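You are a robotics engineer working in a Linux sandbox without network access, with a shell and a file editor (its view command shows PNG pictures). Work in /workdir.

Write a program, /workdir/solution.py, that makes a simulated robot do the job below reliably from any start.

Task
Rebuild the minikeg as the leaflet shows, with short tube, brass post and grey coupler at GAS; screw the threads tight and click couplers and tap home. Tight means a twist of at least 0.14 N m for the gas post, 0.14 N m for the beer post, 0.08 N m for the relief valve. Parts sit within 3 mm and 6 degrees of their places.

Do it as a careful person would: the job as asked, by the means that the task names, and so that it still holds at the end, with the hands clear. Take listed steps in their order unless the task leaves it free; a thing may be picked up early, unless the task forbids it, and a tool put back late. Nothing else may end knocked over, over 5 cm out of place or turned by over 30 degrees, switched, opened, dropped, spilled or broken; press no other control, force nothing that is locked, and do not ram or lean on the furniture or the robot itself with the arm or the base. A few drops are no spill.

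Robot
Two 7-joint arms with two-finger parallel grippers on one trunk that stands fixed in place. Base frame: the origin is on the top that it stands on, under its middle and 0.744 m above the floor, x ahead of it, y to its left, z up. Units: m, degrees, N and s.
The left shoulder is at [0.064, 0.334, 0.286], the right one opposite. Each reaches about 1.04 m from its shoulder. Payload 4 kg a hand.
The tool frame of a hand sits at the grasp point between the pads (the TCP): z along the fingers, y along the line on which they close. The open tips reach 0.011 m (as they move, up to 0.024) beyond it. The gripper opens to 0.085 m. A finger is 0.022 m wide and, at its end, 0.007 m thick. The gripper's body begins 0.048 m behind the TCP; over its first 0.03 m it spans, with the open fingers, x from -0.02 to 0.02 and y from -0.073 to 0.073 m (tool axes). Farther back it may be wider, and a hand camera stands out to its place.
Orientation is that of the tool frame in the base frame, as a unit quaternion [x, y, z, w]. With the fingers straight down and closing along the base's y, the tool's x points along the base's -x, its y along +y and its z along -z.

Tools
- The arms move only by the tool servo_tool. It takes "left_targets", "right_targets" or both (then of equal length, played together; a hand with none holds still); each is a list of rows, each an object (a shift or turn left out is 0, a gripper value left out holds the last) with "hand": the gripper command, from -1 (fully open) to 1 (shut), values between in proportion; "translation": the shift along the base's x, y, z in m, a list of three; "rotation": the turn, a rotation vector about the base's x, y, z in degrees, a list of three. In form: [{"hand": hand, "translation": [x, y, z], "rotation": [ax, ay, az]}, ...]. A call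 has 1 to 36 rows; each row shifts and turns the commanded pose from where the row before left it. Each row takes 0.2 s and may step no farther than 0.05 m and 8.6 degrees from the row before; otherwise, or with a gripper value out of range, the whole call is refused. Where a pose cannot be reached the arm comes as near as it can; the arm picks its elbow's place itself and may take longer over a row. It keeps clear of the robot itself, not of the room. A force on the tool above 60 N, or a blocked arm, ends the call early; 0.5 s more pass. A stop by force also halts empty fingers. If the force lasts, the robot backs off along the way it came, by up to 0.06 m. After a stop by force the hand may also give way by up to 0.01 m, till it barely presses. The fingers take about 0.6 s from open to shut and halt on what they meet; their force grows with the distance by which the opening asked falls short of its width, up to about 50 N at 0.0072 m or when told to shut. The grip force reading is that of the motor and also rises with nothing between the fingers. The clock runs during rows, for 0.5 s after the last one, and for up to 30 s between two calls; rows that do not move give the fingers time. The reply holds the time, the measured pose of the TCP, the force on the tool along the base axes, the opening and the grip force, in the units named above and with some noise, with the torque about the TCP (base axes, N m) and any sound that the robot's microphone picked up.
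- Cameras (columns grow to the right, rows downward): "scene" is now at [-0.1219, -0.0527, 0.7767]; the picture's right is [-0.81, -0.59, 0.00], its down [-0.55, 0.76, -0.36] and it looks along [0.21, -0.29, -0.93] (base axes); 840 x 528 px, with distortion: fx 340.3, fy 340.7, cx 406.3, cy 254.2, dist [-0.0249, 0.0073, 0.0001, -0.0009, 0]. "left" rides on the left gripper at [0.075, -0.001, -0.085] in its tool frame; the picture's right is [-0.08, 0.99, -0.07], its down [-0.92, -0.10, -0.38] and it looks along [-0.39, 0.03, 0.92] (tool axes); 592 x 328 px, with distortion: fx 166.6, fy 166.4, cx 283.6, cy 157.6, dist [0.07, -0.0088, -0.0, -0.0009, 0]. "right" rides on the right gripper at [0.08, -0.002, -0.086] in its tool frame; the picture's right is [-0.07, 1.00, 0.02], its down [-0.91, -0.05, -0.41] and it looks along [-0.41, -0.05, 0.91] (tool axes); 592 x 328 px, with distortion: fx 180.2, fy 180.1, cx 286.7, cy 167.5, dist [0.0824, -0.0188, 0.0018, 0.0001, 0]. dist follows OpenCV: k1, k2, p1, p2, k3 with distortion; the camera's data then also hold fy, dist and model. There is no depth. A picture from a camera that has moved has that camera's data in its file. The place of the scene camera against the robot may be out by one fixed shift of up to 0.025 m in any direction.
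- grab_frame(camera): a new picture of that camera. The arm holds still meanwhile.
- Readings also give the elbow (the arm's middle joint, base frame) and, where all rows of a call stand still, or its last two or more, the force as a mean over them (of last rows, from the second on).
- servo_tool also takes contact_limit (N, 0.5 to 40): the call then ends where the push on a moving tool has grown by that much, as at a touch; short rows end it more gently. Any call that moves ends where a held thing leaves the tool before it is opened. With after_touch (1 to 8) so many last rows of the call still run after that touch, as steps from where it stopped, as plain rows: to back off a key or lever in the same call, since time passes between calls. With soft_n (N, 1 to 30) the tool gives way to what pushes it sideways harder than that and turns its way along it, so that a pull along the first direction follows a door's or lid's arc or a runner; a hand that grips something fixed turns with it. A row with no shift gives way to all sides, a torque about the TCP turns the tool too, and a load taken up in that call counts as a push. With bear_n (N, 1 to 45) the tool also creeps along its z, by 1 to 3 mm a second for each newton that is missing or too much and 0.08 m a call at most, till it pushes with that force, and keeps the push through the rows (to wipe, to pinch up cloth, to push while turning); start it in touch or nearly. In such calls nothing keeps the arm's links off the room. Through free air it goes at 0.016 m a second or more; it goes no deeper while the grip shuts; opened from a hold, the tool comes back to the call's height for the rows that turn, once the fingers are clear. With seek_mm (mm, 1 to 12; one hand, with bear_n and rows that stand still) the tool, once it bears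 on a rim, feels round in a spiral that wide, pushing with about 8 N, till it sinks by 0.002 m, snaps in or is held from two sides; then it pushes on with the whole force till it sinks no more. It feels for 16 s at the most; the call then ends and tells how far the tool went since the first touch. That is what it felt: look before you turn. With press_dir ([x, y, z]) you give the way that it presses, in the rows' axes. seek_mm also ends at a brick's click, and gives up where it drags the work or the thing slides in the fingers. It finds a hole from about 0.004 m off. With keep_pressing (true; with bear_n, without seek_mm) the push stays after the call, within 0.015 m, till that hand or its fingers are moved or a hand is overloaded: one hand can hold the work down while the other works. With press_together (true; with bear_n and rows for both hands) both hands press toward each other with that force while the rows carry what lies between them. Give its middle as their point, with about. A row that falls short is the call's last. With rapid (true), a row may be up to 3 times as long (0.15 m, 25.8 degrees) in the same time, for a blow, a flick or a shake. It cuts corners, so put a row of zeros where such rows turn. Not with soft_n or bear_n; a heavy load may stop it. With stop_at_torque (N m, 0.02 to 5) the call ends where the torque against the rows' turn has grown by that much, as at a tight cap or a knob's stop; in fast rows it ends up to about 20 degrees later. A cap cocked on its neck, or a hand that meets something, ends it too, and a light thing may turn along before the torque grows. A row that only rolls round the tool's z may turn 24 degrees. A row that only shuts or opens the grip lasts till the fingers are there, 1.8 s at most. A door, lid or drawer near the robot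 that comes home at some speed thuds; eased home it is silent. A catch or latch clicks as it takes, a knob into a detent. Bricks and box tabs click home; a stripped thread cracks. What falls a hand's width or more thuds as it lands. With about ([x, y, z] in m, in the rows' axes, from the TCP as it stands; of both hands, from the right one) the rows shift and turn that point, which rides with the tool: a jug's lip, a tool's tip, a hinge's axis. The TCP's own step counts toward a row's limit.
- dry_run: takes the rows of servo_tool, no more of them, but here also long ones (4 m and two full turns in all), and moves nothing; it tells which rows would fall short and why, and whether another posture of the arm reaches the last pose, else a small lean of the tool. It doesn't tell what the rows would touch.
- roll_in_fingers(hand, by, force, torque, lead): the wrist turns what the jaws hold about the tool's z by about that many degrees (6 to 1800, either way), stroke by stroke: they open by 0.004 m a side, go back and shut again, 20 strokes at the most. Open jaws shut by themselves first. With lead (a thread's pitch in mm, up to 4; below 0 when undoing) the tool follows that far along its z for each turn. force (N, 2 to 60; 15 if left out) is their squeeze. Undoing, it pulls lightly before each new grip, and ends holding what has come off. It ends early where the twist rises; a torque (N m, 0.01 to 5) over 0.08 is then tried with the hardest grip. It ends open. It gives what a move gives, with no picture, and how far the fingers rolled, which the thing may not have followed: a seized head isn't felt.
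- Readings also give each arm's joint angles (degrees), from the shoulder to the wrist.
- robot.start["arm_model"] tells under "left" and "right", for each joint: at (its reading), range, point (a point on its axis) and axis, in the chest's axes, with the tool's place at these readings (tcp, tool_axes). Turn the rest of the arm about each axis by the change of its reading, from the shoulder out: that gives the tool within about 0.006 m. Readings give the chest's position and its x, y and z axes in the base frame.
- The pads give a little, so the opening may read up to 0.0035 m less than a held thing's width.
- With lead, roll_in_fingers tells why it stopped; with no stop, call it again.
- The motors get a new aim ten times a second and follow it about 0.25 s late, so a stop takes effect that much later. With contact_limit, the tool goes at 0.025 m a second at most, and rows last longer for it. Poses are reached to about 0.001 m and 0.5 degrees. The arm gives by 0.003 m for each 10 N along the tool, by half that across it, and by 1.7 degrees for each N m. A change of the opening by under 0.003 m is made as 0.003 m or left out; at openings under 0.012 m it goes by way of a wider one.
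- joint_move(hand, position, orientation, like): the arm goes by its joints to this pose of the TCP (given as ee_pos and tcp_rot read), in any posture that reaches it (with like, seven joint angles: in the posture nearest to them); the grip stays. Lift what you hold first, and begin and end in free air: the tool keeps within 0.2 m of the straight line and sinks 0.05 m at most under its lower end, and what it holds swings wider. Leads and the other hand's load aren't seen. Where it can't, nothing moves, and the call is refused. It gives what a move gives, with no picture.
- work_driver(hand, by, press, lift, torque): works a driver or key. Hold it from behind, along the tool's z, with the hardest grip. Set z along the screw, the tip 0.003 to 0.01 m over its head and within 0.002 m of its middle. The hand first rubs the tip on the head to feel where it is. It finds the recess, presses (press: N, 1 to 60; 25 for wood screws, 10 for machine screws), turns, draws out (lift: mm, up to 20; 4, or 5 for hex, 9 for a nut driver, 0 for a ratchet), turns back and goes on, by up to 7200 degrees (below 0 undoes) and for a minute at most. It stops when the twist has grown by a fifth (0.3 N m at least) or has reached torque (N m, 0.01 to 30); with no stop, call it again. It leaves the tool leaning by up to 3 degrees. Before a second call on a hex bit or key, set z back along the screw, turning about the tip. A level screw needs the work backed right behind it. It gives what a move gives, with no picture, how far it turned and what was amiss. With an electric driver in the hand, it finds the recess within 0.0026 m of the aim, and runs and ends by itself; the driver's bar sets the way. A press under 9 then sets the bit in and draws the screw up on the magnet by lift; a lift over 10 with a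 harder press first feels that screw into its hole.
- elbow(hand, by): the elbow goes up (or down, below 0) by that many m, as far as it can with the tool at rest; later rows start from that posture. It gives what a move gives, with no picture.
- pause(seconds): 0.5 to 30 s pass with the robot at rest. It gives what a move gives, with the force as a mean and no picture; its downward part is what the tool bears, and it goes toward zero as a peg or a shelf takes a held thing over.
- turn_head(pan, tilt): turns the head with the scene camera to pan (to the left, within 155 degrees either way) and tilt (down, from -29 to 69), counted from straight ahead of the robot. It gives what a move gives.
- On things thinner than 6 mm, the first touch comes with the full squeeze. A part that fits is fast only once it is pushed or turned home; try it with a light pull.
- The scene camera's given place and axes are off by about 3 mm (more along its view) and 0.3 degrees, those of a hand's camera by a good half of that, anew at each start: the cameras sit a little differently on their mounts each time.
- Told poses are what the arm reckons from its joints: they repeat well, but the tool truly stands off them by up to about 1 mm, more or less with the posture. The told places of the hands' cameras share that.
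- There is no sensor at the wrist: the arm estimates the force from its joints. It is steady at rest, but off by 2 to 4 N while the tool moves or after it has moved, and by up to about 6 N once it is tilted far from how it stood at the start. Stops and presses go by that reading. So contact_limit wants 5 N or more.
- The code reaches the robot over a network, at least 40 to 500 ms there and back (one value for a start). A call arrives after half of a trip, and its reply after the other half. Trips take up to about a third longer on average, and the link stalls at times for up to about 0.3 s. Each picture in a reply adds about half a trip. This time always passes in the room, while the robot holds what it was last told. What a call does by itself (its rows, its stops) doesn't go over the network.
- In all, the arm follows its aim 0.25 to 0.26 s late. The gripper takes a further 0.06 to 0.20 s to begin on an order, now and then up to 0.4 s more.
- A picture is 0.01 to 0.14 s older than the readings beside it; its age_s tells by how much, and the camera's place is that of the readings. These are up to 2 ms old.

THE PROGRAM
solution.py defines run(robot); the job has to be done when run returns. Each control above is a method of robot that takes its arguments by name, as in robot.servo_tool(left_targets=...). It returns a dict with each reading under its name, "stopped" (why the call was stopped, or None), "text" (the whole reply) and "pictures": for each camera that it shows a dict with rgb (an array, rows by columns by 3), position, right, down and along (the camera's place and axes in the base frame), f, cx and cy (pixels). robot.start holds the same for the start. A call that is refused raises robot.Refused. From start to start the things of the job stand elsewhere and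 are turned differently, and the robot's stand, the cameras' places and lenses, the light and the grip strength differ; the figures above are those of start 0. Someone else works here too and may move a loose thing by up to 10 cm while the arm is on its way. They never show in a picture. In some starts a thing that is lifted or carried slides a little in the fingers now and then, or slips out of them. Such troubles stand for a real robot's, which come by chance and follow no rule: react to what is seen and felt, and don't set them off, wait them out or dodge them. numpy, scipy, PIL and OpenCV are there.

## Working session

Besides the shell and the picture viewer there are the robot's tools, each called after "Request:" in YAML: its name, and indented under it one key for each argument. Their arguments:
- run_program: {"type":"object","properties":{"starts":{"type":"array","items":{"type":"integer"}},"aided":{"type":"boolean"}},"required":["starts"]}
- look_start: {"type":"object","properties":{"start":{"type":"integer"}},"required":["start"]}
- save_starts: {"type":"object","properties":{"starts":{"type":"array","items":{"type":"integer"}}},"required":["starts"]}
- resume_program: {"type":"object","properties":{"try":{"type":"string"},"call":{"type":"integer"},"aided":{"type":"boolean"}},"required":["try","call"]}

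Start 0 reads:
clock: 0.0
left_ee_pos: [0.4552, -0.0653, 0.4008]
left_tcp_rot: [-0.001, 1.0, -0.001, 0.0]
left_ft_force: [0.0, 0.0, 0.0]
left_ft_torque: [0.0, 0.0, 0.0]
left_gripper_width: 0.0852
left_finger_force: 0.1
left_joint angles: [42.2, 38.2, -8.2, 34.8, 5.2, 107.2, 132.8]
left_elbow: [0.256, 0.1601, 0.6171]
right_ee_pos: [0.3886, -0.5113, 0.3795]
right_tcp_rot: [0.0, 1.0, -0.001, 0.0]
right_ft_force: [0.0, 0.0, 0.0]
right_ft_torque: [0.0, 0.0, 0.0]
right_gripper_width: 0.0852
right_finger_force: 0.1
right_joint angles: [-1.5, 8.5, 33.1, 85.0, -4.6, 87.7, -145.5]
right_elbow: [0.1258, -0.338, 0.701]
chest position: [0.0001, -0.0002, 0.286]
chest axes: [[1.0, 0.0002, 0.0], [-0.0002, 1.0, 0.0], [0.0, 0.0, 1.0]]
head pan, tilt: [-54.1, 68.8]
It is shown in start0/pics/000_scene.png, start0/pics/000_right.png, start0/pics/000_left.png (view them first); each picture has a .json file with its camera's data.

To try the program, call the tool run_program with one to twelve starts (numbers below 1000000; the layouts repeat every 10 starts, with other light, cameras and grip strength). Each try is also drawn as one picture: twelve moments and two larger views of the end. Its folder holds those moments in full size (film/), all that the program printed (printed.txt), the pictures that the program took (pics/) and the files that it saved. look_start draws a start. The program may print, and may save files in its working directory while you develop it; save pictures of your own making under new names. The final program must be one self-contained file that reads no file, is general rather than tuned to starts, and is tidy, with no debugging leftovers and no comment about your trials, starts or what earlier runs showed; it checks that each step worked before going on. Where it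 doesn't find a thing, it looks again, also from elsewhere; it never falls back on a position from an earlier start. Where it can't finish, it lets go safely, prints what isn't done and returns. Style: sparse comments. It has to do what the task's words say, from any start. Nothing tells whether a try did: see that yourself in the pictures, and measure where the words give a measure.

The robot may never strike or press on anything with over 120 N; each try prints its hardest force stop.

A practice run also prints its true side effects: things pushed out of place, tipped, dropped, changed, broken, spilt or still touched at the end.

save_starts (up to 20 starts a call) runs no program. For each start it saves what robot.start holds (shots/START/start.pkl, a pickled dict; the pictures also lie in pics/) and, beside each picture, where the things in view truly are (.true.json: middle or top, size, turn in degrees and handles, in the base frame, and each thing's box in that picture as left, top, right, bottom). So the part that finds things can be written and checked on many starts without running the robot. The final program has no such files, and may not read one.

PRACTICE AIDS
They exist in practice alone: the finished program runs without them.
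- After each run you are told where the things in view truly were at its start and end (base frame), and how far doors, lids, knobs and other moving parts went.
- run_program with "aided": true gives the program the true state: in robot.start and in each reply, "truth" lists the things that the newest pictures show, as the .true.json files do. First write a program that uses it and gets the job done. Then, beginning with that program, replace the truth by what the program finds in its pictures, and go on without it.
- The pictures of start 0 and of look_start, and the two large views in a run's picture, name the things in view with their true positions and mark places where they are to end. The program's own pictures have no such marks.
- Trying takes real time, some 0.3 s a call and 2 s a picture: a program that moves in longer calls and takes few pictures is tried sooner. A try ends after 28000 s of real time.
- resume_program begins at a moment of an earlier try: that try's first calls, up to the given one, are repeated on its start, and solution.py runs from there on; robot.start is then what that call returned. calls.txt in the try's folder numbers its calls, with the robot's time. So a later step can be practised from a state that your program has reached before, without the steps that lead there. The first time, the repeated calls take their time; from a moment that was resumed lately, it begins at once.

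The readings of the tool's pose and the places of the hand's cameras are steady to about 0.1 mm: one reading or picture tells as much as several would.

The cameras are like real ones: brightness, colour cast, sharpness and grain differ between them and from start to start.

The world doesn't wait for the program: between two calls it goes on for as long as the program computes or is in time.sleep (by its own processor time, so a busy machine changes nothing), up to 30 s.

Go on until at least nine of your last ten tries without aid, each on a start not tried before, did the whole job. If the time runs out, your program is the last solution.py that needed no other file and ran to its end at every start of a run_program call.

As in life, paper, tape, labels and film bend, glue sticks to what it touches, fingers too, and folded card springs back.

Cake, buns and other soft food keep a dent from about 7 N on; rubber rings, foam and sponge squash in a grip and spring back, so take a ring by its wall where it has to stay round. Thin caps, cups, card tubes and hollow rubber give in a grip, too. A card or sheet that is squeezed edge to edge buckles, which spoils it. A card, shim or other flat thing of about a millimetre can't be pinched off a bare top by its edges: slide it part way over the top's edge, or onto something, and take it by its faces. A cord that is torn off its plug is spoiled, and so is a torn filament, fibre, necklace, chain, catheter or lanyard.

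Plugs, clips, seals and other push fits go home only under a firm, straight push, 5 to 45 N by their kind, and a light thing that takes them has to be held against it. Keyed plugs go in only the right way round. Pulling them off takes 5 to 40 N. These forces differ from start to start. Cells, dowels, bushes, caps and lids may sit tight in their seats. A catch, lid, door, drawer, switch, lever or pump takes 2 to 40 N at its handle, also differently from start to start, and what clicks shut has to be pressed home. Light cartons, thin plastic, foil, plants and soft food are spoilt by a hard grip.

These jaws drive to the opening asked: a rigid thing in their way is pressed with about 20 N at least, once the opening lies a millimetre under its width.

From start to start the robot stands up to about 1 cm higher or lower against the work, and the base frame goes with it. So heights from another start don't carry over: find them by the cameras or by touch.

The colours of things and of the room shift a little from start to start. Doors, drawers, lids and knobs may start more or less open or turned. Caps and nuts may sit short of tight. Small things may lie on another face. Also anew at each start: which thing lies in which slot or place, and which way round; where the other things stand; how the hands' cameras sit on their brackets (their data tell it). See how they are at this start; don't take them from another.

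```bash
cd /workdir; ls -laR . | head -60; cat start0/pics/*.json; nproc; free -g; python3 -c "import cv2, scipy, numpy; print(cv2.__version__, scipy.__version__, numpy.__version__)"
```

```text
.:
total 16
drwxr-xr-x  4 agent agent 4096 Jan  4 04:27 .
drwxr-xr-x 22 root  root  4096 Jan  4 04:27 ..
drwxr-xr-x  2 agent agent 4096 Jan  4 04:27 pics
drwxr-xr-x  3 agent agent 4096 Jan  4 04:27 start0

./pics:
total 8
drwxr-xr-x 2 agent agent 4096 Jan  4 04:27 .
drwxr-xr-x 4 agent agent 4096 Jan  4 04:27 ..

./start0:
total 12
drwxr-xr-x 3 agent agent 4096 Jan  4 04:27 .
drwxr-xr-x 4 agent agent 4096 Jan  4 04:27 ..
drwxr-xr-x 2 agent agent 4096 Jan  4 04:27 pics

./start0/pics:
total 1028
drwxr-xr-x 2 agent agent   4096 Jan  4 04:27 .
drwxr-xr-x 3 agent agent   4096 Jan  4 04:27 ..
-rw-r--r-- 1 agent agent    272 Jan  1  1970 000_left.json
-rw-r--r-- 1 agent agent 242028 Jan  1  1970 000_left.png
-rw-r--r-- 1 agent agent    279 Jan  1  1970 000_right.json
-rw-r--r-- 1 agent agent 246192 Jan  1  1970 000_right.png
-rw-r--r-- 1 agent agent    278 Jan  1  1970 000_scene.json
-rw-r--r-- 1 agent agent 535973 Jan  1  1970 000_scene.png
{"position": [0.3814, -0.0654, 0.487], "right": [0.0742, 0.9951, 0.0659], "down": [0.9187, -0.0938, 0.3836], "along": [0.3879, 0.032, -0.9212], "f": 166.6, "cx": 283.6, "cy": 157.6, "fy": 166.4, "dist": [0.07, -0.0088, -0.0, -0.0009, 0], "model": "radial", "age_s": 0.027}{"position": [0.3083, -0.5143, 0.4652], "right": [0.0679, 0.9974, -0.0218], "down": [0.9095, -0.0528, 0.4124], "along": [0.4103, -0.0477, -0.9108], "f": 180.2, "cx": 286.7, "cy": 167.5, "fy": 180.1, "dist": [0.0824, -0.0188, 0.0018, 0.0001, 0], "model": "radial", "age_s": 0.041}{"position": [-0.1219, -0.0527, 0.7767], "right": [-0.8104, -0.5858, 0.0], "down": [-0.546, 0.7553, -0.3624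], "along": [0.2123, -0.2937, -0.932], "f": 340.3, "cx": 406.3, "cy": 254.2, "fy": 340.7, "dist": [-0.0249, 0.0073, 0.0001, -0.0009, 0], "model": "radial", "age_s": 0.047}2
               total        used        free      shared  buff/cache   available
Mem:               3           0           3           0           0           3
Swap:              0           0           0
4.12.0 1.16.1 2.3.5
```

View /workdir/start0/pics/000_scene.png

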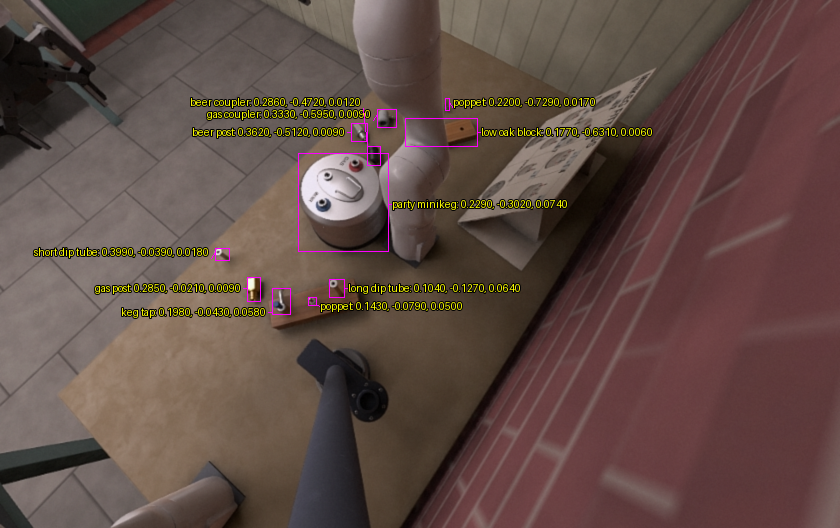

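View /workdir/start0/pics/000_right.png

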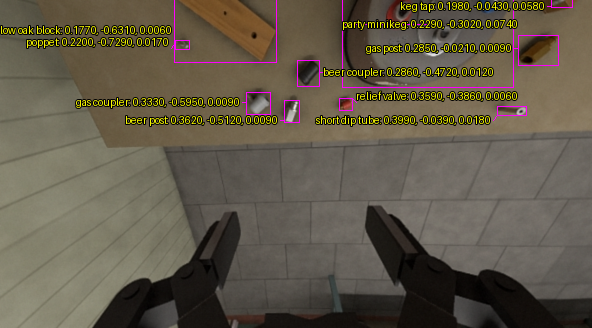

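View /workdir/start0/pics/000_left.png

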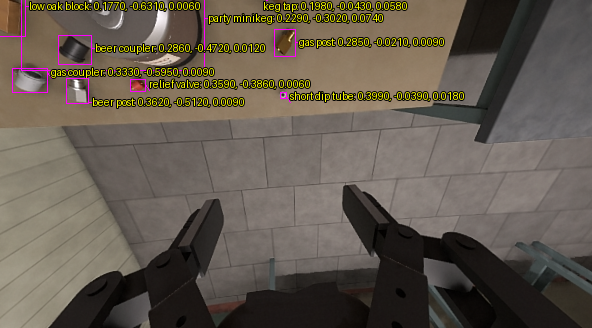

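Request:
save_starts:
  starts: [0,1,2,3,4,5,6,7,8,9,10,11,12,13,14,15,16,17,18,19]

```text
shots/0: start.pkl, pics/000_scene.true.json, pics/000_right.true.json, pics/000_left.true.json
shots/1: start.pkl, pics/000_scene.true.json, pics/000_right.true.json, pics/000_left.true.json
shots/2: start.pkl, pics/000_scene.true.json, pics/000_right.true.json, pics/000_left.true.json
shots/3: start.pkl, pics/000_scene.true.json, pics/000_right.true.json, pics/000_left.true.json
shots/4: start.pkl, pics/000_scene.true.json, pics/000_right.true.json, pics/000_left.true.json
shots/5: start.pkl, pics/000_scene.true.json, pics/000_right.true.json, pics/000_left.true.json
shots/6: start.pkl, pics/000_scene.true.json, pics/000_right.true.json, pics/000_left.true.json
shots/7: start.pkl, pics/000_scene.true.json, pics/000_right.true.json, pics/000_left.true.json
shots/8: start.pkl, pics/000_scene.true.json, pics/000_right.true.json, pics/000_left.true.json
shots/9: start.pkl, pics/000_scene.true.json, pics/000_right.true.json, pics/000_left.true.json
shots/10: start.pkl, pics/000_scene.true.json, pics/000_right.true.json, pics/000_left.true.json
shots/11: start.pkl, pics/000_scene.true.json, pics/000_right.true.json, pics/000_left.true.json
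shots/12: start.pkl, pics/000_scene.true.json, pics/000_right.true.json, pics/000_left.true.json
shots/13: start.pkl, pics/000_scene.true.json, pics/000_right.true.json, pics/000_left.true.json
shots/14: start.pkl, pics/000_scene.true.json, pics/000_right.true.json, pics/000_left.true.json
shots/15: start.pkl, pics/000_scene.true.json, pics/000_right.true.json, pics/000_left.true.json
shots/16: start.pkl, pics/000_scene.true.json, pics/000_right.true.json, pics/000_left.true.json
shots/17: start.pkl, pics/000_scene.true.json, pics/000_right.true.json, pics/000_left.true.json
shots/18: start.pkl, pics/000_scene.true.json, pics/000_right.true.json, pics/000_left.true.json
shots/19: start.pkl, pics/000_scene.true.json, pics/000_right.true.json, pics/000_left.true.json
```

Request:
look_start:
  start: 1

```text
clock: 0.0
left_ee_pos: [0.4595, -0.0037, 0.3978]
left_tcp_rot: [0.001, 1.0, 0.0, 0.0]
left_ft_force: [0.0, 0.0, 0.0]
left_ft_torque: [0.0, 0.0, 0.0]
left_gripper_width: 0.0853
left_finger_force: 0.1
left_joint angles: [35.0, 30.7, -10.5, 49.0, 5.5, 100.7, 137.0]
left_elbow: [0.2382, 0.212, 0.648]
right_ee_pos: [0.4628, -0.5511, 0.3009]
right_tcp_rot: [0.0, 1.0, 0.0, 0.0]
right_ft_force: [0.0, 0.0, 0.0]
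right_ft_torque: [0.0, 0.0, 0.0]
right_gripper_width: 0.0853
right_finger_force: 0.0
right_joint angles: [-6.2, 22.9, 34.3, 82.1, -12.9, 78.9, -139.2]
right_elbow: [0.225, -0.3542, 0.6719]
chest position: [-0.0, -0.0001, 0.2857]
chest axes: [[1.0, 0.0, 0.0], [0.0, 1.0, 0.0], [0.0, 0.0, 1.0]]
head pan, tilt: [-22.4, 62.4]
pictures: runs/002_start1/pics/000_scene.png, runs/002_start1/pics/000_right.png, runs/002_start1/pics/000_left.png
```

```bash
cd /workdir; cat shots/0/pics/000_scene.true.json; echo; python3 -c "
import pickle
d=pickle.load(open('shots/0/start.pkl','rb'))
for k,v in d.items():
    if k=='pictures':
        for c,p in v.items(): print(c,{a:(b if a!='rgb' else b.shape) for a,b in p.items()})
    else: print(k,v)
"; ls shots/0/pics runs/*
```

```text
{"time_s": 0.0, "things": [{"name": "party minikeg", "centre": [0.229, -0.302, 0.074], "size": [0.192, 0.192, 0.155], "yaw": 93.0, "tilt": 0, "foot_top_z": [-0.004, 0.151], "box": [298, 153, 388, 251]}, {"name": "short dip tube", "centre": [0.399, -0.039, 0.018], "size": [0.016, 0.016, 0.044], "yaw": 142.0, "tilt": 0, "foot_top_z": [-0.004, 0.04], "box": [215, 248, 229, 260]}, {"name": "poppet", "centre": [0.22, -0.729, 0.017], "size": [0.012, 0.012, 0.041], "yaw": -68.0, "tilt": 0, "foot_top_z": [-0.004, 0.037], "box": [445, 98, 449, 110]}, {"name": "long dip tube", "centre": [0.104, -0.127, 0.064], "size": [0.016, 0.016, 0.127], "yaw": 119.0, "tilt": 0, "foot_top_z": [0.0, 0.127], "box": [329, 279, 344, 297]}, {"name": "poppet", "centre": [0.143, -0.079, 0.05], "size": [0.012, 0.012, 0.041], "yaw": -162.0, "tilt": 0, "foot_top_z": [0.029, 0.07], "box": [308, 297, 316, 305]}, {"name": "gas post", "centre": [0.285, -0.021, 0.009], "size": [0.026, 0.03, 0.048], "yaw": 136.0, "tilt": 90, "foot_top_z": [-0.004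, 0.022], "box": [247, 277, 260, 301]}, {"name": "gas coupler", "centre": [0.333, -0.595, 0.009], "size": [0.033, 0.052, 0.042], "yaw": -132.0, "tilt": 93, "foot_top_z": [-0.015, 0.033], "box": [377, 109, 396, 127]}, {"name": "beer post", "centre": [0.362, -0.512, 0.009], "size": [0.026, 0.03, 0.048], "yaw": 157.0, "tilt": 90, "foot_top_z": [-0.004, 0.022], "box": [351, 123, 367, 141]}, {"name": "beer coupler", "centre": [0.286, -0.472, 0.012], "size": [0.033, 0.033, 0.042], "yaw": 132.0, "tilt": 94, "foot_top_z": [-0.006, 0.03], "box": [367, 146, 380, 165]}, {"name": "relief valve", "centre": [0.359, -0.386, 0.006], "size": [0.02, 0.02, 0.029], "yaw": -67.0, "tilt": 90, "foot_top_z": [-0.004, 0.016]}, {"name": "keg tap", "centre": [0.198, -0.043, 0.058], "size": [0.02, 0.06, 0.073], "yaw": 51.0, "tilt": 0, "foot_top_z": [0.021, 0.094], "box": [272, 288, 290, 314]}, {"name": "low oak block", "centre": [0.177, -0.631, 0.006], "size": [0.19, 0.06, 0.02], "yaw": 54.0, "tilt": 0, "foot_top_z": [-0.004, 0.016], "box": [405, 118, 477, 146]}]}
stopped None
text clock: 0.0
left_ee_pos: [0.4552, -0.0653, 0.4008]
left_tcp_rot: [-0.001, 1.0, -0.001, 0.0]
left_ft_force: [0.0, 0.0, 0.0]
left_ft_torque: [0.0, 0.0, 0.0]
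left_gripper_width: 0.0852
left_finger_force: 0.1
left_joint angles: [42.2, 38.2, -8.2, 34.8, 5.2, 107.2, 132.8]
left_elbow: [0.256, 0.1601, 0.6171]
right_ee_pos: [0.3886, -0.5113, 0.3795]
right_tcp_rot: [0.0, 1.0, -0.001, 0.0]
right_ft_force: [0.0, 0.0, 0.0]
right_ft_torque: [0.0, 0.0, 0.0]
right_gripper_width: 0.0852
right_finger_force: 0.1
right_joint angles: [-1.5, 8.5, 33.1, 85.0, -4.6, 87.7, -145.5]
right_elbow: [0.1258, -0.338, 0.701]
chest position: [0.0001, -0.0002, 0.286]
chest axes: [[1.0, 0.0002, 0.0], [-0.0002, 1.0, 0.0], [0.0, 0.0, 1.0]]
head pan, tilt: [-54.1, 68.8]
clock 0.0
left_ee_pos [0.4552, -0.0653, 0.4008]
left_tcp_rot [-0.001, 1.0, -0.001, 0.0]
left_ft_force [0.0, 0.0, 0.0]
left_ft_torque [0.0, 0.0, 0.0]
left_gripper_width 0.0852
left_finger_force 0.1
left_joint angles [42.2, 38.2, -8.2, 34.8, 5.2, 107.2, 132.8]
left_elbow [0.256, 0.1601, 0.6171]
right_ee_pos [0.3886, -0.5113, 0.3795]
right_tcp_rot [0.0, 1.0, -0.001, 0.0]
right_ft_force [0.0, 0.0, 0.0]
right_ft_torque [0.0, 0.0, 0.0]
right_gripper_width 0.0852
right_finger_force 0.1
right_joint angles [-1.5, 8.5, 33.1, 85.0, -4.6, 87.7, -145.5]
right_elbow [0.1258, -0.338, 0.701]
chest position [0.0001, -0.0002, 0.286]
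chest axes [[1.0, 0.0002, 0.0], [-0.0002, 1.0, 0.0], [0.0, 0.0, 1.0]]
head pan, tilt [-54.1, 68.8]
scene {'position': array([-0.1219, -0.0527,  0.7767]), 'right': array([-0.8104, -0.5858,  0.    ]), 'down': array([-0.546 ,  0.7553, -0.3624]), 'along': array([ 0.2123, -0.2937, -0.932 ]), 'f': 340.3, 'cx': 406.3, 'cy': 254.2, 'fy': 340.7, 'dist': array([-0.0249,  0.0073,  0.0001, -0.0009,  0.    ]), 'model': 'radial', 'age_s': 0.047, 'rgb': (528, 840, 3)}
right {'position': array([ 0.3083, -0.5143,  0.4652]), 'right': array([ 0.0679,  0.9974, -0.0218]), 'down': array([ 0.9095, -0.0528,  0.4124]), 'along': array([ 0.4103, -0.0477, -0.9108]), 'f': 180.2, 'cx': 286.7, 'cy': 167.5, 'fy': 180.1, 'dist': array([ 0.0824, -0.0188,  0.0018,  0.0001,  0.    ]), 'model': 'radial', 'age_s': 0.041, 'rgb': (328, 592, 3)}
left {'position': array([ 0.3814, -0.0654,  0.487 ]), 'right': array([0.0742, 0.9951, 0.0659]), 'down': array([ 0.9187, -0.0938,  0.3836]), 'along': array([ 0.3879,  0.032 , -0.9212]), 'f': 166.6, 'cx': 283.6, 'cy': 157.6, 'fy': 166.4, 'dist': array([ 0.07  , -0.0088, -0.    , -0.0009,  0.    ]), 'model': 'radial', 'age_s': 0.027, 'rgb': (328, 592, 3)}
arm_model {'left': {'at': [42.24, 38.23, -8.21, 34.78, 5.25, 107.16, 132.77], 'range': [[-175.0, 175.0], [-126.0, 126.0], [-175.0, 175.0], [2.0, 145.0], [-175.0, 175.0], [-117.0, 117.0], [-175.0, 175.0]], 'point': [[0.06, 0.33, -0.1283], [0.0636, 0.334, 0.0], [0.1643, 0.2512, 0.1653], [0.2559, 0.1595, 0.3311], [0.3865, 0.0093, 0.3934], [0.4553, -0.0649, 0.4247], [0.4551, -0.0653, 0.2572]], 'axis': [[0.0, 0.0, -1.0], [0.6723, 0.7403, 0.0], [0.4581, -0.416, 0.7855], [0.7484, 0.6573, -0.0884], [0.6498, -0.7001, 0.2959], [0.7332, 0.68, -0.001], [-0.0001, -0.0013, -1.0]], 'slides': [False, False, False, False, False, False, False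], 'tcp': [0.4551, -0.0655, 0.1152], 'tool_axes': [[-1.0, -0.0013, 0.0001], [-0.0013, 1.0, -0.0013], [-0.0001, -0.0013, -1.0]]}, 'right': {'at': [-1.5, 8.51, 33.15, 85.03, -4.58, 87.73, -145.49], 'range': [[-175.0, 175.0], [-126.0, 126.0], [-175.0, 175.0], [2.0, 145.0], [-175.0, 175.0], [-117.0, 117.0], [-175.0, 175.0]], 'point': [[0.06, -0.33, -0.1283], [0.0599, -0.3354, 0.0], [0.0908, -0.3426, 0.2081], [0.1255, -0.3381, 0.4156], [0.3007, -0.451, 0.4073], [0.388, -0.5108, 0.4033], [0.3882, -0.511, 0.2358]], 'axis': [[0.0, 0.0, 1.0], [0.0262, 0.9997, 0.0], [-0.148, 0.0039, -0.989], [0.5626, 0.8228, -0.081], [-0.8232, 0.5665, 0.0377], [0.5669, 0.8238, -0.0012], [-0.0009, 0.002, 1.0]], 'slides': [False, False, False, False, False, False, False], 'tcp': [0.3884, -0.5113, 0.0938], 'tool_axes': [[-1.0, 0.0005, -0.0009], [0.0005, 1.0, -0.002], [0.0009, -0.002, -1.0]]}}
runs/002_start1:
pics

shots/0/pics:
000_left.json
000_left.png
000_left.true.json
000_right.json
000_right.png
000_right.true.json
000_scene.json
000_scene.png
000_scene.true.json
```

View /workdir/runs/002_start1/pics/000_scene.png

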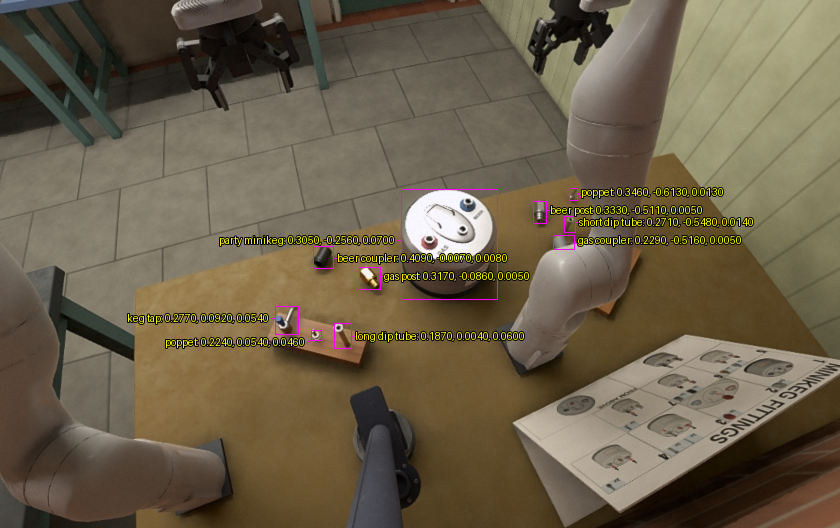

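```bash
cd /workdir; mkdir -p v; python3 -c "
import json,glob,cv2,numpy as np
for s in range(20):
    T={}
    for c in ['scene','right','left']:
        for t in json.load(open(f'shots/{s}/pics/000_{c}.true.json'))['things']:
            T[(t['name'],tuple(t['centre']))]=t
    print('---',s)
    for k in sorted(T):
        t=T[k]; print('  ',t['name'].ljust(16),t['centre'],t['size'],t['yaw'],t['tilt'],t['foot_top_z'], {a:b for a,b in t.items() if a not in ('name','centre','size','yaw','tilt','foot_top_z','box')} or '')
for g in range(3):
    ims=[cv2.imread(f'shots/{s}/pics/000_scene.png') for s in range(4*g,4*g+4)]
    cv2.imwrite(f'v/m{g}.png',np.vstack([np.hstack(ims[:2]),np.hstack(ims[2:])]))
"
```

```text
--- 0
   beer coupler     [0.286, -0.472, 0.012] [0.033, 0.033, 0.042] 132.0 94 [-0.006, 0.03] 
   beer post        [0.362, -0.512, 0.009] [0.026, 0.03, 0.048] 157.0 90 [-0.004, 0.022] 
   gas coupler      [0.333, -0.595, 0.009] [0.033, 0.052, 0.042] -132.0 93 [-0.015, 0.033] 
   gas post         [0.285, -0.021, 0.009] [0.026, 0.03, 0.048] 136.0 90 [-0.004, 0.022] 
   keg tap          [0.198, -0.043, 0.058] [0.02, 0.06, 0.073] 51.0 0 [0.021, 0.094] 
   long dip tube    [0.104, -0.127, 0.064] [0.016, 0.016, 0.127] 119.0 0 [0.0, 0.127] 
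   low oak block    [0.177, -0.631, 0.006] [0.19, 0.06, 0.02] 54.0 0 [-0.004, 0.016] 
   party minikeg    [0.229, -0.302, 0.074] [0.192, 0.192, 0.155] 93.0 0 [-0.004, 0.151] 
   poppet           [0.143, -0.079, 0.05] [0.012, 0.012, 0.041] -162.0 0 [0.029, 0.07] 
   poppet           [0.22, -0.729, 0.017] [0.012, 0.012, 0.041] -68.0 0 [-0.004, 0.037] 
   relief valve     [0.359, -0.386, 0.006] [0.02, 0.02, 0.029] -67.0 90 [-0.004, 0.016] 
   short dip tube   [0.399, -0.039, 0.018] [0.016, 0.016, 0.044] 142.0 0 [-0.004, 0.04] 
--- 1
   beer coupler     [0.409, -0.007, 0.008] [0.033, 0.033, 0.042] -40.0 94 [-0.01, 0.026] 
   beer post        [0.333, -0.511, 0.005] [0.026, 0.03, 0.048] 151.0 90 [-0.008, 0.018] 
   gas coupler      [0.229, -0.516, 0.005] [0.033, 0.052, 0.042] -96.0 93 [-0.019, 0.029] 
   gas post         [0.317, -0.086, 0.005] [0.026, 0.03, 0.048] -164.0 90 [-0.008, 0.018] 
   keg tap          [0.277, 0.092, 0.054] [0.02, 0.06, 0.073] 54.0 0 [0.017, 0.09] 
   long dip tube    [0.187, 0.004, 0.06] [0.016, 0.016, 0.127] 29.0 0 [-0.004, 0.123] 
   party minikeg    [0.305, -0.256, 0.07] [0.192, 0.192, 0.155] -64.0 0 [-0.008, 0.147] 
   poppet           [0.224, 0.054, 0.046] [0.012, 0.012, 0.041] -93.0 0 [0.025, 0.066] 
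   poppet           [0.346, -0.613, 0.013] [0.012, 0.012, 0.041] -1.0 0 [-0.008, 0.033] 
   short dip tube   [0.271, -0.548, 0.014] [0.016, 0.016, 0.044] 42.0 0 [-0.008, 0.036] 
--- 2
   beer coupler     [0.303, 0.054, 0.011] [0.033, 0.033, 0.042] 33.0 94 [-0.007, 0.029] 
   beer post        [0.311, -0.028, 0.009] [0.026, 0.03, 0.048] -65.0 90 [-0.004, 0.022] 
   gas coupler      [0.354, -0.558, 0.008] [0.033, 0.052, 0.042] -134.0 93 [-0.015, 0.032] 
   gas post         [0.308, -0.474, 0.009] [0.026, 0.03, 0.048] 142.0 90 [-0.004, 0.022] 
   high oak block   [0.162, -0.062, 0.016] [0.19, 0.06, 0.04] 119.0 0 [-0.004, 0.036] 
   keg tap          [0.15, 0.002, 0.057] [0.02, 0.06, 0.073] 119.0 0 [0.021, 0.094] 
   long dip tube    [0.192, -0.117, 0.063] [0.016, 0.016, 0.127] 99.0 0 [0.0, 0.127] 
   low oak block    [0.148, -0.623, 0.026] [0.19, 0.06, 0.02] 59.0 90 [-0.004, 0.056] 
   party minikeg    [0.292, -0.299, 0.073] [0.192, 0.192, 0.155] 107.0 0 [-0.004, 0.151] 
   poppet           [0.162, -0.062, 0.049] [0.012, 0.012, 0.041] -154.0 0 [0.029, 0.07] 
   poppet           [0.222, -0.738, 0.016] [0.012, 0.012, 0.041] -128.0 0 [-0.004, 0.037] 
   short dip tube   [0.278, -0.547, 0.018] [0.016, 0.016, 0.044] -153.0 0 [-0.004, 0.04] 
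--- 3
   beer coupler     [0.133, -0.262, 0.015] [0.033, 0.033, 0.042] -6.0 94 [-0.003, 0.033] 
   beer post        [0.007, -0.158, 0.012] [0.026, 0.03, 0.048] -6.0 90 [-0.001, 0.025] 
   gas coupler      [0.012, 0.212, 0.012] [0.033, 0.052, 0.042] -31.0 93 [-0.012, 0.036] 
   gas post         [0.034, 0.098, 0.012] [0.026, 0.03, 0.048] -1.0 90 [-0.001, 0.025] 
   high oak block   [0.251, -0.381, 0.019] [0.19, 0.06, 0.04] -61.0 0 [-0.001, 0.039] 
   keg tap          [0.263, -0.445, 0.061] [0.02, 0.06, 0.073] -61.0 0 [0.024, 0.097] 
   leaflet          [0.487, 0.192, 0.132] [0.42, 0.193, 0.265] -90.0 0 [-0.001, 0.265] 
   long dip tube    [0.221, -0.327, 0.067] [0.016, 0.016, 0.127] -170.0 0 [0.003, 0.13] 
   party minikeg    [0.22, -0.076, 0.077] [0.192, 0.192, 0.155] -103.0 0 [-0.001, 0.155] 
   poppet           [0.162, 0.225, 0.005] [0.012, 0.012, 0.041] 93.0 90 [-0.002, 0.012] 
   poppet           [0.251, -0.381, 0.053] [0.012, 0.012, 0.041] 23.0 0 [0.032, 0.073] 
   relief valve     [0.189, 0.086, 0.009] [0.02, 0.02, 0.029] -126.0 90 [-0.004, 0.022] 
   short dip tube   [0.138, 0.267, 0.021] [0.016, 0.016, 0.044] -143.0 0 [-0.001, 0.043] 
--- 4
   beer coupler     [0.182, 0.114, 0.011] [0.033, 0.033, 0.042] 117.0 94 [-0.006, 0.029] 
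   beer post        [0.403, -0.465, 0.009] [0.026, 0.03, 0.048] -64.0 90 [-0.004, 0.022] 
   gas coupler      [0.288, -0.459, 0.009] [0.033, 0.052, 0.042] -175.0 93 [-0.015, 0.032] 
   gas post         [0.334, -0.049, 0.009] [0.026, 0.03, 0.048] 22.0 90 [-0.004, 0.022] 
   high oak block   [0.214, -0.019, 0.016] [0.19, 0.06, 0.04] 99.0 0 [-0.004, 0.036] 
   keg tap          [0.225, 0.045, 0.057] [0.02, 0.06, 0.073] 99.0 0 [0.021, 0.094] 
   long dip tube    [0.224, -0.08, 0.063] [0.016, 0.016, 0.127] -140.0 0 [0.0, 0.127] 
   low oak block    [0.212, -0.61, 0.006] [0.19, 0.06, 0.02] 147.0 180 [-0.004, 0.016] 
   party minikeg    [0.276, -0.274, 0.073] [0.192, 0.192, 0.155] -146.0 0 [-0.004, 0.151] 
   poppet           [0.214, -0.019, 0.049] [0.012, 0.012, 0.041] -127.0 0 [0.029, 0.07] 
   poppet           [0.407, -0.655, 0.016] [0.012, 0.012, 0.041] 46.0 0 [-0.004, 0.037] 
   relief valve     [0.441, -0.543, 0.006] [0.02, 0.02, 0.029] -101.0 90 [-0.004, 0.016] 
--- 5
   beer coupler     [0.397, -0.319, 0.014] [0.033, 0.033, 0.042] -111.0 94 [-0.004, 0.032] 
   beer post        [0.385, -0.076, 0.011] [0.026, 0.03, 0.048] 95.0 90 [-0.002, 0.024] 
   gas coupler      [0.364, -0.454, 0.011] [0.033, 0.052, 0.042] -118.0 93 [-0.013, 0.035] 
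   gas post         [0.364, 0.074, 0.011] [0.026, 0.03, 0.048] 61.0 90 [-0.002, 0.024] 
   keg tap          [0.242, 0.111, 0.059] [0.02, 0.06, 0.073] 65.0 0 [0.023, 0.096] 
   long dip tube    [0.171, 0.007, 0.065] [0.016, 0.016, 0.127] 41.0 0 [0.002, 0.129] 
   party minikeg    [0.219, -0.206, 0.076] [0.192, 0.192, 0.155] 87.0 0 [-0.002, 0.153] 
   poppet           [0.198, 0.063, 0.051] [0.012, 0.012, 0.041] 38.0 0 [0.031, 0.072] 
   relief valve     [0.243, -0.364, 0.008] [0.02, 0.02, 0.029] 58.0 90 [-0.002, 0.018] 
   short dip tube   [0.299, -0.376, 0.02] [0.016, 0.016, 0.044] 5.0 0 [-0.002, 0.042] 
--- 6
   beer coupler     [0.368, -0.556, 0.011] [0.033, 0.033, 0.042] 72.0 94 [-0.007, 0.029] 
   beer post        [0.418, 0.005, 0.008] [0.026, 0.03, 0.048] -36.0 90 [-0.005, 0.021] 
   gas coupler      [0.337, -0.425, 0.008] [0.033, 0.052, 0.042] 16.0 93 [-0.016, 0.032] 
   gas post         [0.329, -0.144, 0.008] [0.026, 0.03, 0.048] -35.0 90 [-0.005, 0.021] 
   keg tap          [0.259, 0.017, 0.057] [0.02, 0.06, 0.073] 55.0 0 [0.02, 0.093] 
   long dip tube    [0.171, -0.073, 0.063] [0.016, 0.016, 0.127] 169.0 0 [-0.001, 0.126] 
   low oak block    [0.254, -0.574, 0.005] [0.19, 0.06, 0.02] 87.0 0 [-0.005, 0.015] 
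   party minikeg    [0.236, -0.266, 0.073] [0.192, 0.192, 0.155] 98.0 0 [-0.005, 0.151] 
   poppet           [0.207, -0.022, 0.049] [0.012, 0.012, 0.041] -140.0 0 [0.028, 0.069] 
   poppet           [0.448, -0.34, 0.016] [0.012, 0.012, 0.041] -17.0 0 [-0.005, 0.036] 
   relief valve     [0.364, -0.503, 0.005] [0.02, 0.02, 0.029] -27.0 90 [-0.005, 0.015] 
   short dip tube   [0.326, -0.634, 0.017] [0.016, 0.016, 0.044] 37.0 0 [-0.005, 0.039] 
--- 7
   beer coupler     [0.427, -0.536, 0.012] [0.033, 0.033, 0.042] 69.0 94 [-0.006, 0.03] 
   beer post        [0.317, -0.069, 0.01] [0.026, 0.03, 0.048] 177.0 90 [-0.003, 0.023] 
   gas coupler      [0.361, -0.617, 0.009] [0.033, 0.052, 0.042] -18.0 93 [-0.014, 0.033] 
   gas post         [0.353, 0.055, 0.01] [0.026, 0.03, 0.048] -160.0 90 [-0.003, 0.023] 
   high oak block   [0.18, -0.023, 0.017] [0.19, 0.06, 0.04] 102.0 0 [-0.003, 0.037] 
   keg tap          [0.187, 0.042, 0.058] [0.02, 0.06, 0.073] 102.0 0 [0.022, 0.095] 
   long dip tube    [0.194, -0.083, 0.064] [0.016, 0.016, 0.127] 100.0 0 [0.001, 0.128] 
   low oak block    [0.197, -0.56, 0.007] [0.19, 0.06, 0.02] 61.0 0 [-0.003, 0.017] 
   party minikeg    [0.265, -0.3, 0.074] [0.192, 0.192, 0.155] -143.0 0 [-0.003, 0.152] 
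   poppet           [0.18, -0.023, 0.05] [0.012, 0.012, 0.041] 79.0 0 [0.03, 0.071] 
   poppet           [0.385, -0.557, 0.017] [0.012, 0.012, 0.041] -100.0 0 [-0.003, 0.038] 
   short dip tube   [0.264, -0.664, 0.019] [0.016, 0.016, 0.044] 165.0 0 [-0.003, 0.041] 
--- 8
   beer coupler     [0.354, 0.113, 0.013] [0.033, 0.033, 0.042] -35.0 94 [-0.005, 0.031] 
   beer post        [0.373, -0.003, 0.01] [0.026, 0.03, 0.048] -40.0 90 [-0.003, 0.023] 
   gas coupler      [0.392, -0.602, 0.01] [0.033, 0.052, 0.042] 79.0 93 [-0.014, 0.034] 
   gas post         [0.465, -0.489, 0.01] [0.026, 0.03, 0.048] -64.0 90 [-0.003, 0.023] 
   high oak block   [0.223, -0.003, 0.017] [0.19, 0.06, 0.04] 94.0 0 [-0.003, 0.037] 
   keg tap          [0.239, 0.06, 0.059] [0.02, 0.06, 0.073] 94.0 0 [0.022, 0.095] 
   long dip tube    [0.226, -0.065, 0.065] [0.016, 0.016, 0.127] -52.0 0 [0.001, 0.128] 
   low oak block    [0.26, -0.588, 0.007] [0.19, 0.06, 0.02] 85.0 0 [-0.003, 0.017] 
   party minikeg    [0.29, -0.29, 0.075] [0.192, 0.192, 0.155] -22.0 0 [-0.003, 0.153] 
   poppet           [0.223, -0.003, 0.051] [0.012, 0.012, 0.041] 152.0 0 [0.03, 0.071] 
   poppet           [0.336, -0.583, 0.018] [0.012, 0.012, 0.041] 178.0 0 [-0.003, 0.038] 
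   relief valve     [0.465, -0.605, 0.007] [0.02, 0.02, 0.029] -47.0 90 [-0.003, 0.017] 
--- 9
   beer coupler     [0.407, -0.475, 0.011] [0.033, 0.033, 0.042] -131.0 94 [-0.007, 0.029] 
   beer post        [0.422, -0.066, 0.008] [0.026, 0.03, 0.048] -23.0 90 [-0.005, 0.021] 
   gas coupler      [0.463, -0.592, 0.008] [0.033, 0.052, 0.042] -171.0 93 [-0.016, 0.032] 
   gas post         [0.38, 0.026, 0.008] [0.026, 0.03, 0.048] 52.0 90 [-0.005, 0.021] 
   keg tap          [0.192, 0.081, 0.057] [0.02, 0.06, 0.073] 113.0 0 [0.02, 0.093] 
   long dip tube    [0.223, -0.04, 0.063] [0.016, 0.016, 0.127] 2.0 0 [-0.001, 0.126] 
   low oak block    [0.307, -0.525, 0.025] [0.19, 0.06, 0.02] 79.0 90 [-0.005, 0.055] 
   party minikeg    [0.299, -0.28, 0.073] [0.192, 0.192, 0.155] 57.0 0 [-0.005, 0.151] 
   poppet           [0.199, 0.016, 0.049] [0.012, 0.012, 0.041] 169.0 0 [0.028, 0.069] 
   poppet           [0.268, -0.66, 0.016] [0.012, 0.012, 0.041] -53.0 0 [-0.005, 0.036] 
   relief valve     [0.481, -0.478, 0.005] [0.02, 0.02, 0.029] -171.0 90 [-0.005, 0.015] 
   short dip tube   [0.177, -0.537, 0.017] [0.016, 0.016, 0.044] -176.0 0 [-0.005, 0.039] 
--- 10
   beer coupler     [0.286, -0.472, 0.012] [0.033, 0.033, 0.042] 132.0 94 [-0.006, 0.03] 
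   beer post        [0.362, -0.512, 0.009] [0.026, 0.03, 0.048] 157.0 90 [-0.004, 0.022] 
   gas coupler      [0.333, -0.595, 0.009] [0.033, 0.052, 0.042] -132.0 93 [-0.015, 0.033] 
   gas post         [0.285, -0.021, 0.009] [0.026, 0.03, 0.048] 136.0 90 [-0.004, 0.022] 
   keg tap          [0.198, -0.043, 0.058] [0.02, 0.06, 0.073] 51.0 0 [0.021, 0.094] 
   long dip tube    [0.104, -0.127, 0.064] [0.016, 0.016, 0.127] 119.0 0 [0.0, 0.127] 
   low oak block    [0.177, -0.631, 0.006] [0.19, 0.06, 0.02] 54.0 0 [-0.004, 0.016] 
   party minikeg    [0.229, -0.302, 0.074] [0.192, 0.192, 0.155] 93.0 0 [-0.004, 0.151] 
   poppet           [0.143, -0.079, 0.05] [0.012, 0.012, 0.041] -162.0 0 [0.029, 0.07] 
   poppet           [0.22, -0.729, 0.017] [0.012, 0.012, 0.041] -68.0 0 [-0.004, 0.037] 
   relief valve     [0.359, -0.386, 0.006] [0.02, 0.02, 0.029] -67.0 90 [-0.004, 0.016] 
   short dip tube   [0.399, -0.039, 0.018] [0.016, 0.016, 0.044] 142.0 0 [-0.004, 0.04] 
--- 11
   beer coupler     [0.409, -0.007, 0.008] [0.033, 0.033, 0.042] -40.0 94 [-0.01, 0.026] 
   beer post        [0.333, -0.511, 0.005] [0.026, 0.03, 0.048] 151.0 90 [-0.008, 0.018] 
   gas coupler      [0.229, -0.516, 0.005] [0.033, 0.052, 0.042] -96.0 93 [-0.019, 0.029] 
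   gas post         [0.317, -0.086, 0.005] [0.026, 0.03, 0.048] -164.0 90 [-0.008, 0.018] 
   keg tap          [0.277, 0.092, 0.054] [0.02, 0.06, 0.073] 54.0 0 [0.017, 0.09] 
   long dip tube    [0.187, 0.004, 0.06] [0.016, 0.016, 0.127] 29.0 0 [-0.004, 0.123] 
   low oak block    [0.123, -0.575, 0.002] [0.19, 0.06, 0.02] 122.0 0 [-0.008, 0.012] 
   party minikeg    [0.305, -0.256, 0.07] [0.192, 0.192, 0.155] -64.0 0 [-0.008, 0.147] 
   poppet           [0.224, 0.054, 0.046] [0.012, 0.012, 0.041] -93.0 0 [0.025, 0.066] 
   poppet           [0.346, -0.613, 0.013] [0.012, 0.012, 0.041] -1.0 0 [-0.008, 0.033] 
   relief valve     [0.111, -0.401, 0.002] [0.02, 0.02, 0.029] 177.0 90 [-0.008, 0.012] 
   short dip tube   [0.271, -0.548, 0.014] [0.016, 0.016, 0.044] 42.0 0 [-0.008, 0.036] 
--- 12
   beer coupler     [0.303, 0.054, 0.011] [0.033, 0.033, 0.042] 33.0 94 [-0.007, 0.029] 
   beer post        [0.311, -0.028, 0.009] [0.026, 0.03, 0.048] -65.0 90 [-0.004, 0.022] 
   gas coupler      [0.354, -0.558, 0.008] [0.033, 0.052, 0.042] -134.0 93 [-0.015, 0.032] 
   gas post         [0.308, -0.474, 0.009] [0.026, 0.03, 0.048] 142.0 90 [-0.004, 0.022] 
   keg tap          [0.15, 0.002, 0.057] [0.02, 0.06, 0.073] 119.0 0 [0.021, 0.094] 
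   long dip tube    [0.192, -0.117, 0.063] [0.016, 0.016, 0.127] 99.0 0 [0.0, 0.127] 
   low oak block    [0.148, -0.623, 0.026] [0.19, 0.06, 0.02] 59.0 90 [-0.004, 0.056] 
   party minikeg    [0.292, -0.299, 0.073] [0.192, 0.192, 0.155] 107.0 0 [-0.004, 0.151] 
   poppet           [0.162, -0.062, 0.049] [0.012, 0.012, 0.041] -154.0 0 [0.029, 0.07] 
   poppet           [0.222, -0.738, 0.016] [0.012, 0.012, 0.041] -128.0 0 [-0.004, 0.037] 
   short dip tube   [0.278, -0.547, 0.018] [0.016, 0.016, 0.044] -153.0 0 [-0.004, 0.04] 
--- 13
   beer coupler     [0.133, -0.262, 0.015] [0.033, 0.033, 0.042] -6.0 94 [-0.003, 0.033] 
   beer post        [0.007, -0.158, 0.012] [0.026, 0.03, 0.048] -6.0 90 [-0.001, 0.025] 
   gas coupler      [0.012, 0.212, 0.012] [0.033, 0.052, 0.042] -31.0 93 [-0.012, 0.036] 
   gas post         [0.034, 0.098, 0.012] [0.026, 0.03, 0.048] -1.0 90 [-0.001, 0.025] 
   high oak block   [0.251, -0.381, 0.019] [0.19, 0.06, 0.04] -61.0 0 [-0.001, 0.039] 
   keg tap          [0.263, -0.445, 0.061] [0.02, 0.06, 0.073] -61.0 0 [0.024, 0.097] 
   leaflet          [0.487, 0.192, 0.132] [0.42, 0.193, 0.265] -90.0 0 [-0.001, 0.265] 
   long dip tube    [0.221, -0.327, 0.067] [0.016, 0.016, 0.127] -170.0 0 [0.003, 0.13] 
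   party minikeg    [0.22, -0.076, 0.077] [0.192, 0.192, 0.155] -103.0 0 [-0.001, 0.155] 
   poppet           [0.162, 0.225, 0.005] [0.012, 0.012, 0.041] 93.0 90 [-0.002, 0.012] 
   poppet           [0.251, -0.381, 0.053] [0.012, 0.012, 0.041] 23.0 0 [0.032, 0.073] 
   relief valve     [0.189, 0.086, 0.009] [0.02, 0.02, 0.029] -126.0 90 [-0.004, 0.022] 
   short dip tube   [0.138, 0.267, 0.021] [0.016, 0.016, 0.044] -143.0 0 [-0.001, 0.043] 
--- 14
   beer coupler     [0.182, 0.114, 0.011] [0.033, 0.033, 0.042] 117.0 94 [-0.006, 0.029] 
   beer post        [0.403, -0.465, 0.009] [0.026, 0.03, 0.048] -64.0 90 [-0.004, 0.022] 
   gas coupler      [0.288, -0.459, 0.009] [0.033, 0.052, 0.042] -175.0 93 [-0.015, 0.032] 
   gas post         [0.334, -0.049, 0.009] [0.026, 0.03, 0.048] 22.0 90 [-0.004, 0.022] 
   high oak block   [0.214, -0.019, 0.016] [0.19, 0.06, 0.04] 99.0 0 [-0.004, 0.036] 
   keg tap          [0.225, 0.045, 0.057] [0.02, 0.06, 0.073] 99.0 0 [0.021, 0.094] 
   long dip tube    [0.224, -0.08, 0.063] [0.016, 0.016, 0.127] -140.0 0 [0.0, 0.127] 
   low oak block    [0.212, -0.61, 0.006] [0.19, 0.06, 0.02] 147.0 180 [-0.004, 0.016] 
   party minikeg    [0.276, -0.274, 0.073] [0.192, 0.192, 0.155] -146.0 0 [-0.004, 0.151] 
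   poppet           [0.214, -0.019, 0.049] [0.012, 0.012, 0.041] -127.0 0 [0.029, 0.07] 
   poppet           [0.407, -0.655, 0.016] [0.012, 0.012, 0.041] 46.0 0 [-0.004, 0.037] 
   relief valve     [0.441, -0.543, 0.006] [0.02, 0.02, 0.029] -101.0 90 [-0.004, 0.016] 
   short dip tube   [0.043, -0.439, 0.018] [0.016, 0.016, 0.044] 72.0 0 [-0.004, 0.04] 
--- 15
   beer coupler     [0.397, -0.319, 0.014] [0.033, 0.033, 0.042] -111.0 94 [-0.004, 0.032] 
   beer post        [0.385, -0.076, 0.011] [0.026, 0.03, 0.048] 95.0 90 [-0.002, 0.024] 
   gas coupler      [0.364, -0.454, 0.011] [0.033, 0.052, 0.042] -118.0 93 [-0.013, 0.035] 
   gas post         [0.364, 0.074, 0.011] [0.026, 0.03, 0.048] 61.0 90 [-0.002, 0.024] 
   high oak block   [0.198, 0.063, 0.018] [0.19, 0.06, 0.04] 65.0 0 [-0.002, 0.038] 
   keg tap          [0.242, 0.111, 0.059] [0.02, 0.06, 0.073] 65.0 0 [0.023, 0.096] 
   long dip tube    [0.171, 0.007, 0.065] [0.016, 0.016, 0.127] 41.0 0 [0.002, 0.129] 
   low oak block    [0.096, -0.485, 0.008] [0.19, 0.06, 0.02] 41.0 0 [-0.002, 0.018] 
   party minikeg    [0.219, -0.206, 0.076] [0.192, 0.192, 0.155] 87.0 0 [-0.002, 0.153] 
   poppet           [0.198, 0.063, 0.051] [0.012, 0.012, 0.041] 38.0 0 [0.031, 0.072] 
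   relief valve     [0.243, -0.364, 0.008] [0.02, 0.02, 0.029] 58.0 90 [-0.002, 0.018] 
   short dip tube   [0.299, -0.376, 0.02] [0.016, 0.016, 0.044] 5.0 0 [-0.002, 0.042] 
--- 16
   beer coupler     [0.368, -0.556, 0.011] [0.033, 0.033, 0.042] 72.0 94 [-0.007, 0.029] 
   beer post        [0.418, 0.005, 0.008] [0.026, 0.03, 0.048] -36.0 90 [-0.005, 0.021] 
   gas coupler      [0.337, -0.425, 0.008] [0.033, 0.052, 0.042] 16.0 93 [-0.016, 0.032] 
   gas post         [0.329, -0.144, 0.008] [0.026, 0.03, 0.048] -35.0 90 [-0.005, 0.021] 
   keg tap          [0.259, 0.017, 0.057] [0.02, 0.06, 0.073] 55.0 0 [0.02, 0.093] 
   long dip tube    [0.171, -0.073, 0.063] [0.016, 0.016, 0.127] 169.0 0 [-0.001, 0.126] 
   low oak block    [0.254, -0.574, 0.005] [0.19, 0.06, 0.02] 87.0 0 [-0.005, 0.015] 
   party minikeg    [0.236, -0.266, 0.073] [0.192, 0.192, 0.155] 98.0 0 [-0.005, 0.151] 
   poppet           [0.207, -0.022, 0.049] [0.012, 0.012, 0.041] -140.0 0 [0.028, 0.069] 
   poppet           [0.448, -0.34, 0.016] [0.012, 0.012, 0.041] -17.0 0 [-0.005, 0.036] 
   relief valve     [0.365, -0.502, 0.005] [0.02, 0.02, 0.029] -27.0 90 [-0.005, 0.015] 
   short dip tube   [0.326, -0.634, 0.017] [0.016, 0.016, 0.044] 37.0 0 [-0.005, 0.039] 
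--- 17
   beer coupler     [0.427, -0.536, 0.012] [0.033, 0.033, 0.042] 69.0 94 [-0.006, 0.03] 
   beer post        [0.317, -0.069, 0.01] [0.026, 0.03, 0.048] 177.0 90 [-0.003, 0.023] 
   gas coupler      [0.361, -0.617, 0.009] [0.033, 0.052, 0.042] -18.0 93 [-0.014, 0.033] 
   gas post         [0.353, 0.055, 0.01] [0.026, 0.03, 0.048] -160.0 90 [-0.003, 0.023] 
   high oak block   [0.18, -0.023, 0.017] [0.19, 0.06, 0.04] 102.0 0 [-0.003, 0.037] 
   keg tap          [0.187, 0.042, 0.058] [0.02, 0.06, 0.073] 102.0 0 [0.022, 0.095] 
   long dip tube    [0.194, -0.083, 0.064] [0.016, 0.016, 0.127] 100.0 0 [0.001, 0.128] 
   low oak block    [0.197, -0.56, 0.007] [0.19, 0.06, 0.02] 61.0 0 [-0.003, 0.017] 
   party minikeg    [0.265, -0.3, 0.074] [0.192, 0.192, 0.155] -143.0 0 [-0.003, 0.152] 
   poppet           [0.18, -0.023, 0.05] [0.012, 0.012, 0.041] 79.0 0 [0.03, 0.071] 
   poppet           [0.385, -0.557, 0.017] [0.012, 0.012, 0.041] -100.0 0 [-0.003, 0.038] 
   short dip tube   [0.264, -0.664, 0.019] [0.016, 0.016, 0.044] 165.0 0 [-0.003, 0.041] 
--- 18
   beer coupler     [0.354, 0.113, 0.013] [0.033, 0.033, 0.042] -35.0 94 [-0.005, 0.031] 
   beer post        [0.373, -0.003, 0.01] [0.026, 0.03, 0.048] -40.0 90 [-0.003, 0.023] 
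   gas coupler      [0.392, -0.602, 0.01] [0.033, 0.052, 0.042] 79.0 93 [-0.014, 0.034] 
   gas post         [0.465, -0.489, 0.01] [0.026, 0.03, 0.048] -64.0 90 [-0.003, 0.023] 
   high oak block   [0.223, -0.003, 0.017] [0.19, 0.06, 0.04] 94.0 0 [-0.003, 0.037] 
   keg tap          [0.239, 0.06, 0.059] [0.02, 0.06, 0.073] 94.0 0 [0.022, 0.095] 
   leaflet          [0.05, -0.617, 0.13] [0.42, 0.193, 0.265] 94.0 0 [-0.003, 0.263] 
   long dip tube    [0.226, -0.065, 0.065] [0.016, 0.016, 0.127] -52.0 0 [0.001, 0.128] 
   low oak block    [0.26, -0.588, 0.007] [0.19, 0.06, 0.02] 85.0 0 [-0.003, 0.017] 
   party minikeg    [0.29, -0.29, 0.075] [0.192, 0.192, 0.155] -22.0 0 [-0.003, 0.153] 
   poppet           [0.223, -0.003, 0.051] [0.012, 0.012, 0.041] 152.0 0 [0.03, 0.071] 
   poppet           [0.336, -0.583, 0.018] [0.012, 0.012, 0.041] 178.0 0 [-0.003, 0.038] 
   relief valve     [0.465, -0.605, 0.007] [0.02, 0.02, 0.029] -47.0 90 [-0.003, 0.017] 
   short dip tube   [0.194, -0.517, 0.019] [0.016, 0.016, 0.044] 28.0 0 [-0.003, 0.041] 
--- 19
   beer coupler     [0.407, -0.475, 0.011] [0.033, 0.033, 0.042] -131.0 94 [-0.007, 0.029] 
   beer post        [0.422, -0.066, 0.008] [0.026, 0.03, 0.048] -23.0 90 [-0.005, 0.021] 
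   gas coupler      [0.463, -0.592, 0.008] [0.033, 0.052, 0.042] -171.0 93 [-0.016, 0.032] 
   gas post         [0.38, 0.026, 0.008] [0.026, 0.03, 0.048] 52.0 90 [-0.005, 0.021] 
   keg tap          [0.192, 0.081, 0.057] [0.02, 0.06, 0.073] 113.0 0 [0.02, 0.093] 
   long dip tube    [0.223, -0.04, 0.063] [0.016, 0.016, 0.127] 2.0 0 [-0.001, 0.126] 
   low oak block    [0.307, -0.525, 0.025] [0.19, 0.06, 0.02] 79.0 90 [-0.005, 0.055] 
   party minikeg    [0.299, -0.28, 0.073] [0.192, 0.192, 0.155] 57.0 0 [-0.005, 0.151] 
   poppet           [0.199, 0.016, 0.049] [0.012, 0.012, 0.041] 169.0 0 [0.028, 0.069] 
   poppet           [0.268, -0.66, 0.016] [0.012, 0.012, 0.041] -53.0 0 [-0.005, 0.036] 
   relief valve     [0.481, -0.478, 0.005] [0.02, 0.02, 0.029] -171.0 90 [-0.005, 0.015] 
   short dip tube   [0.177, -0.537, 0.017] [0.016, 0.016, 0.044] -176.0 0 [-0.005, 0.039] 
```

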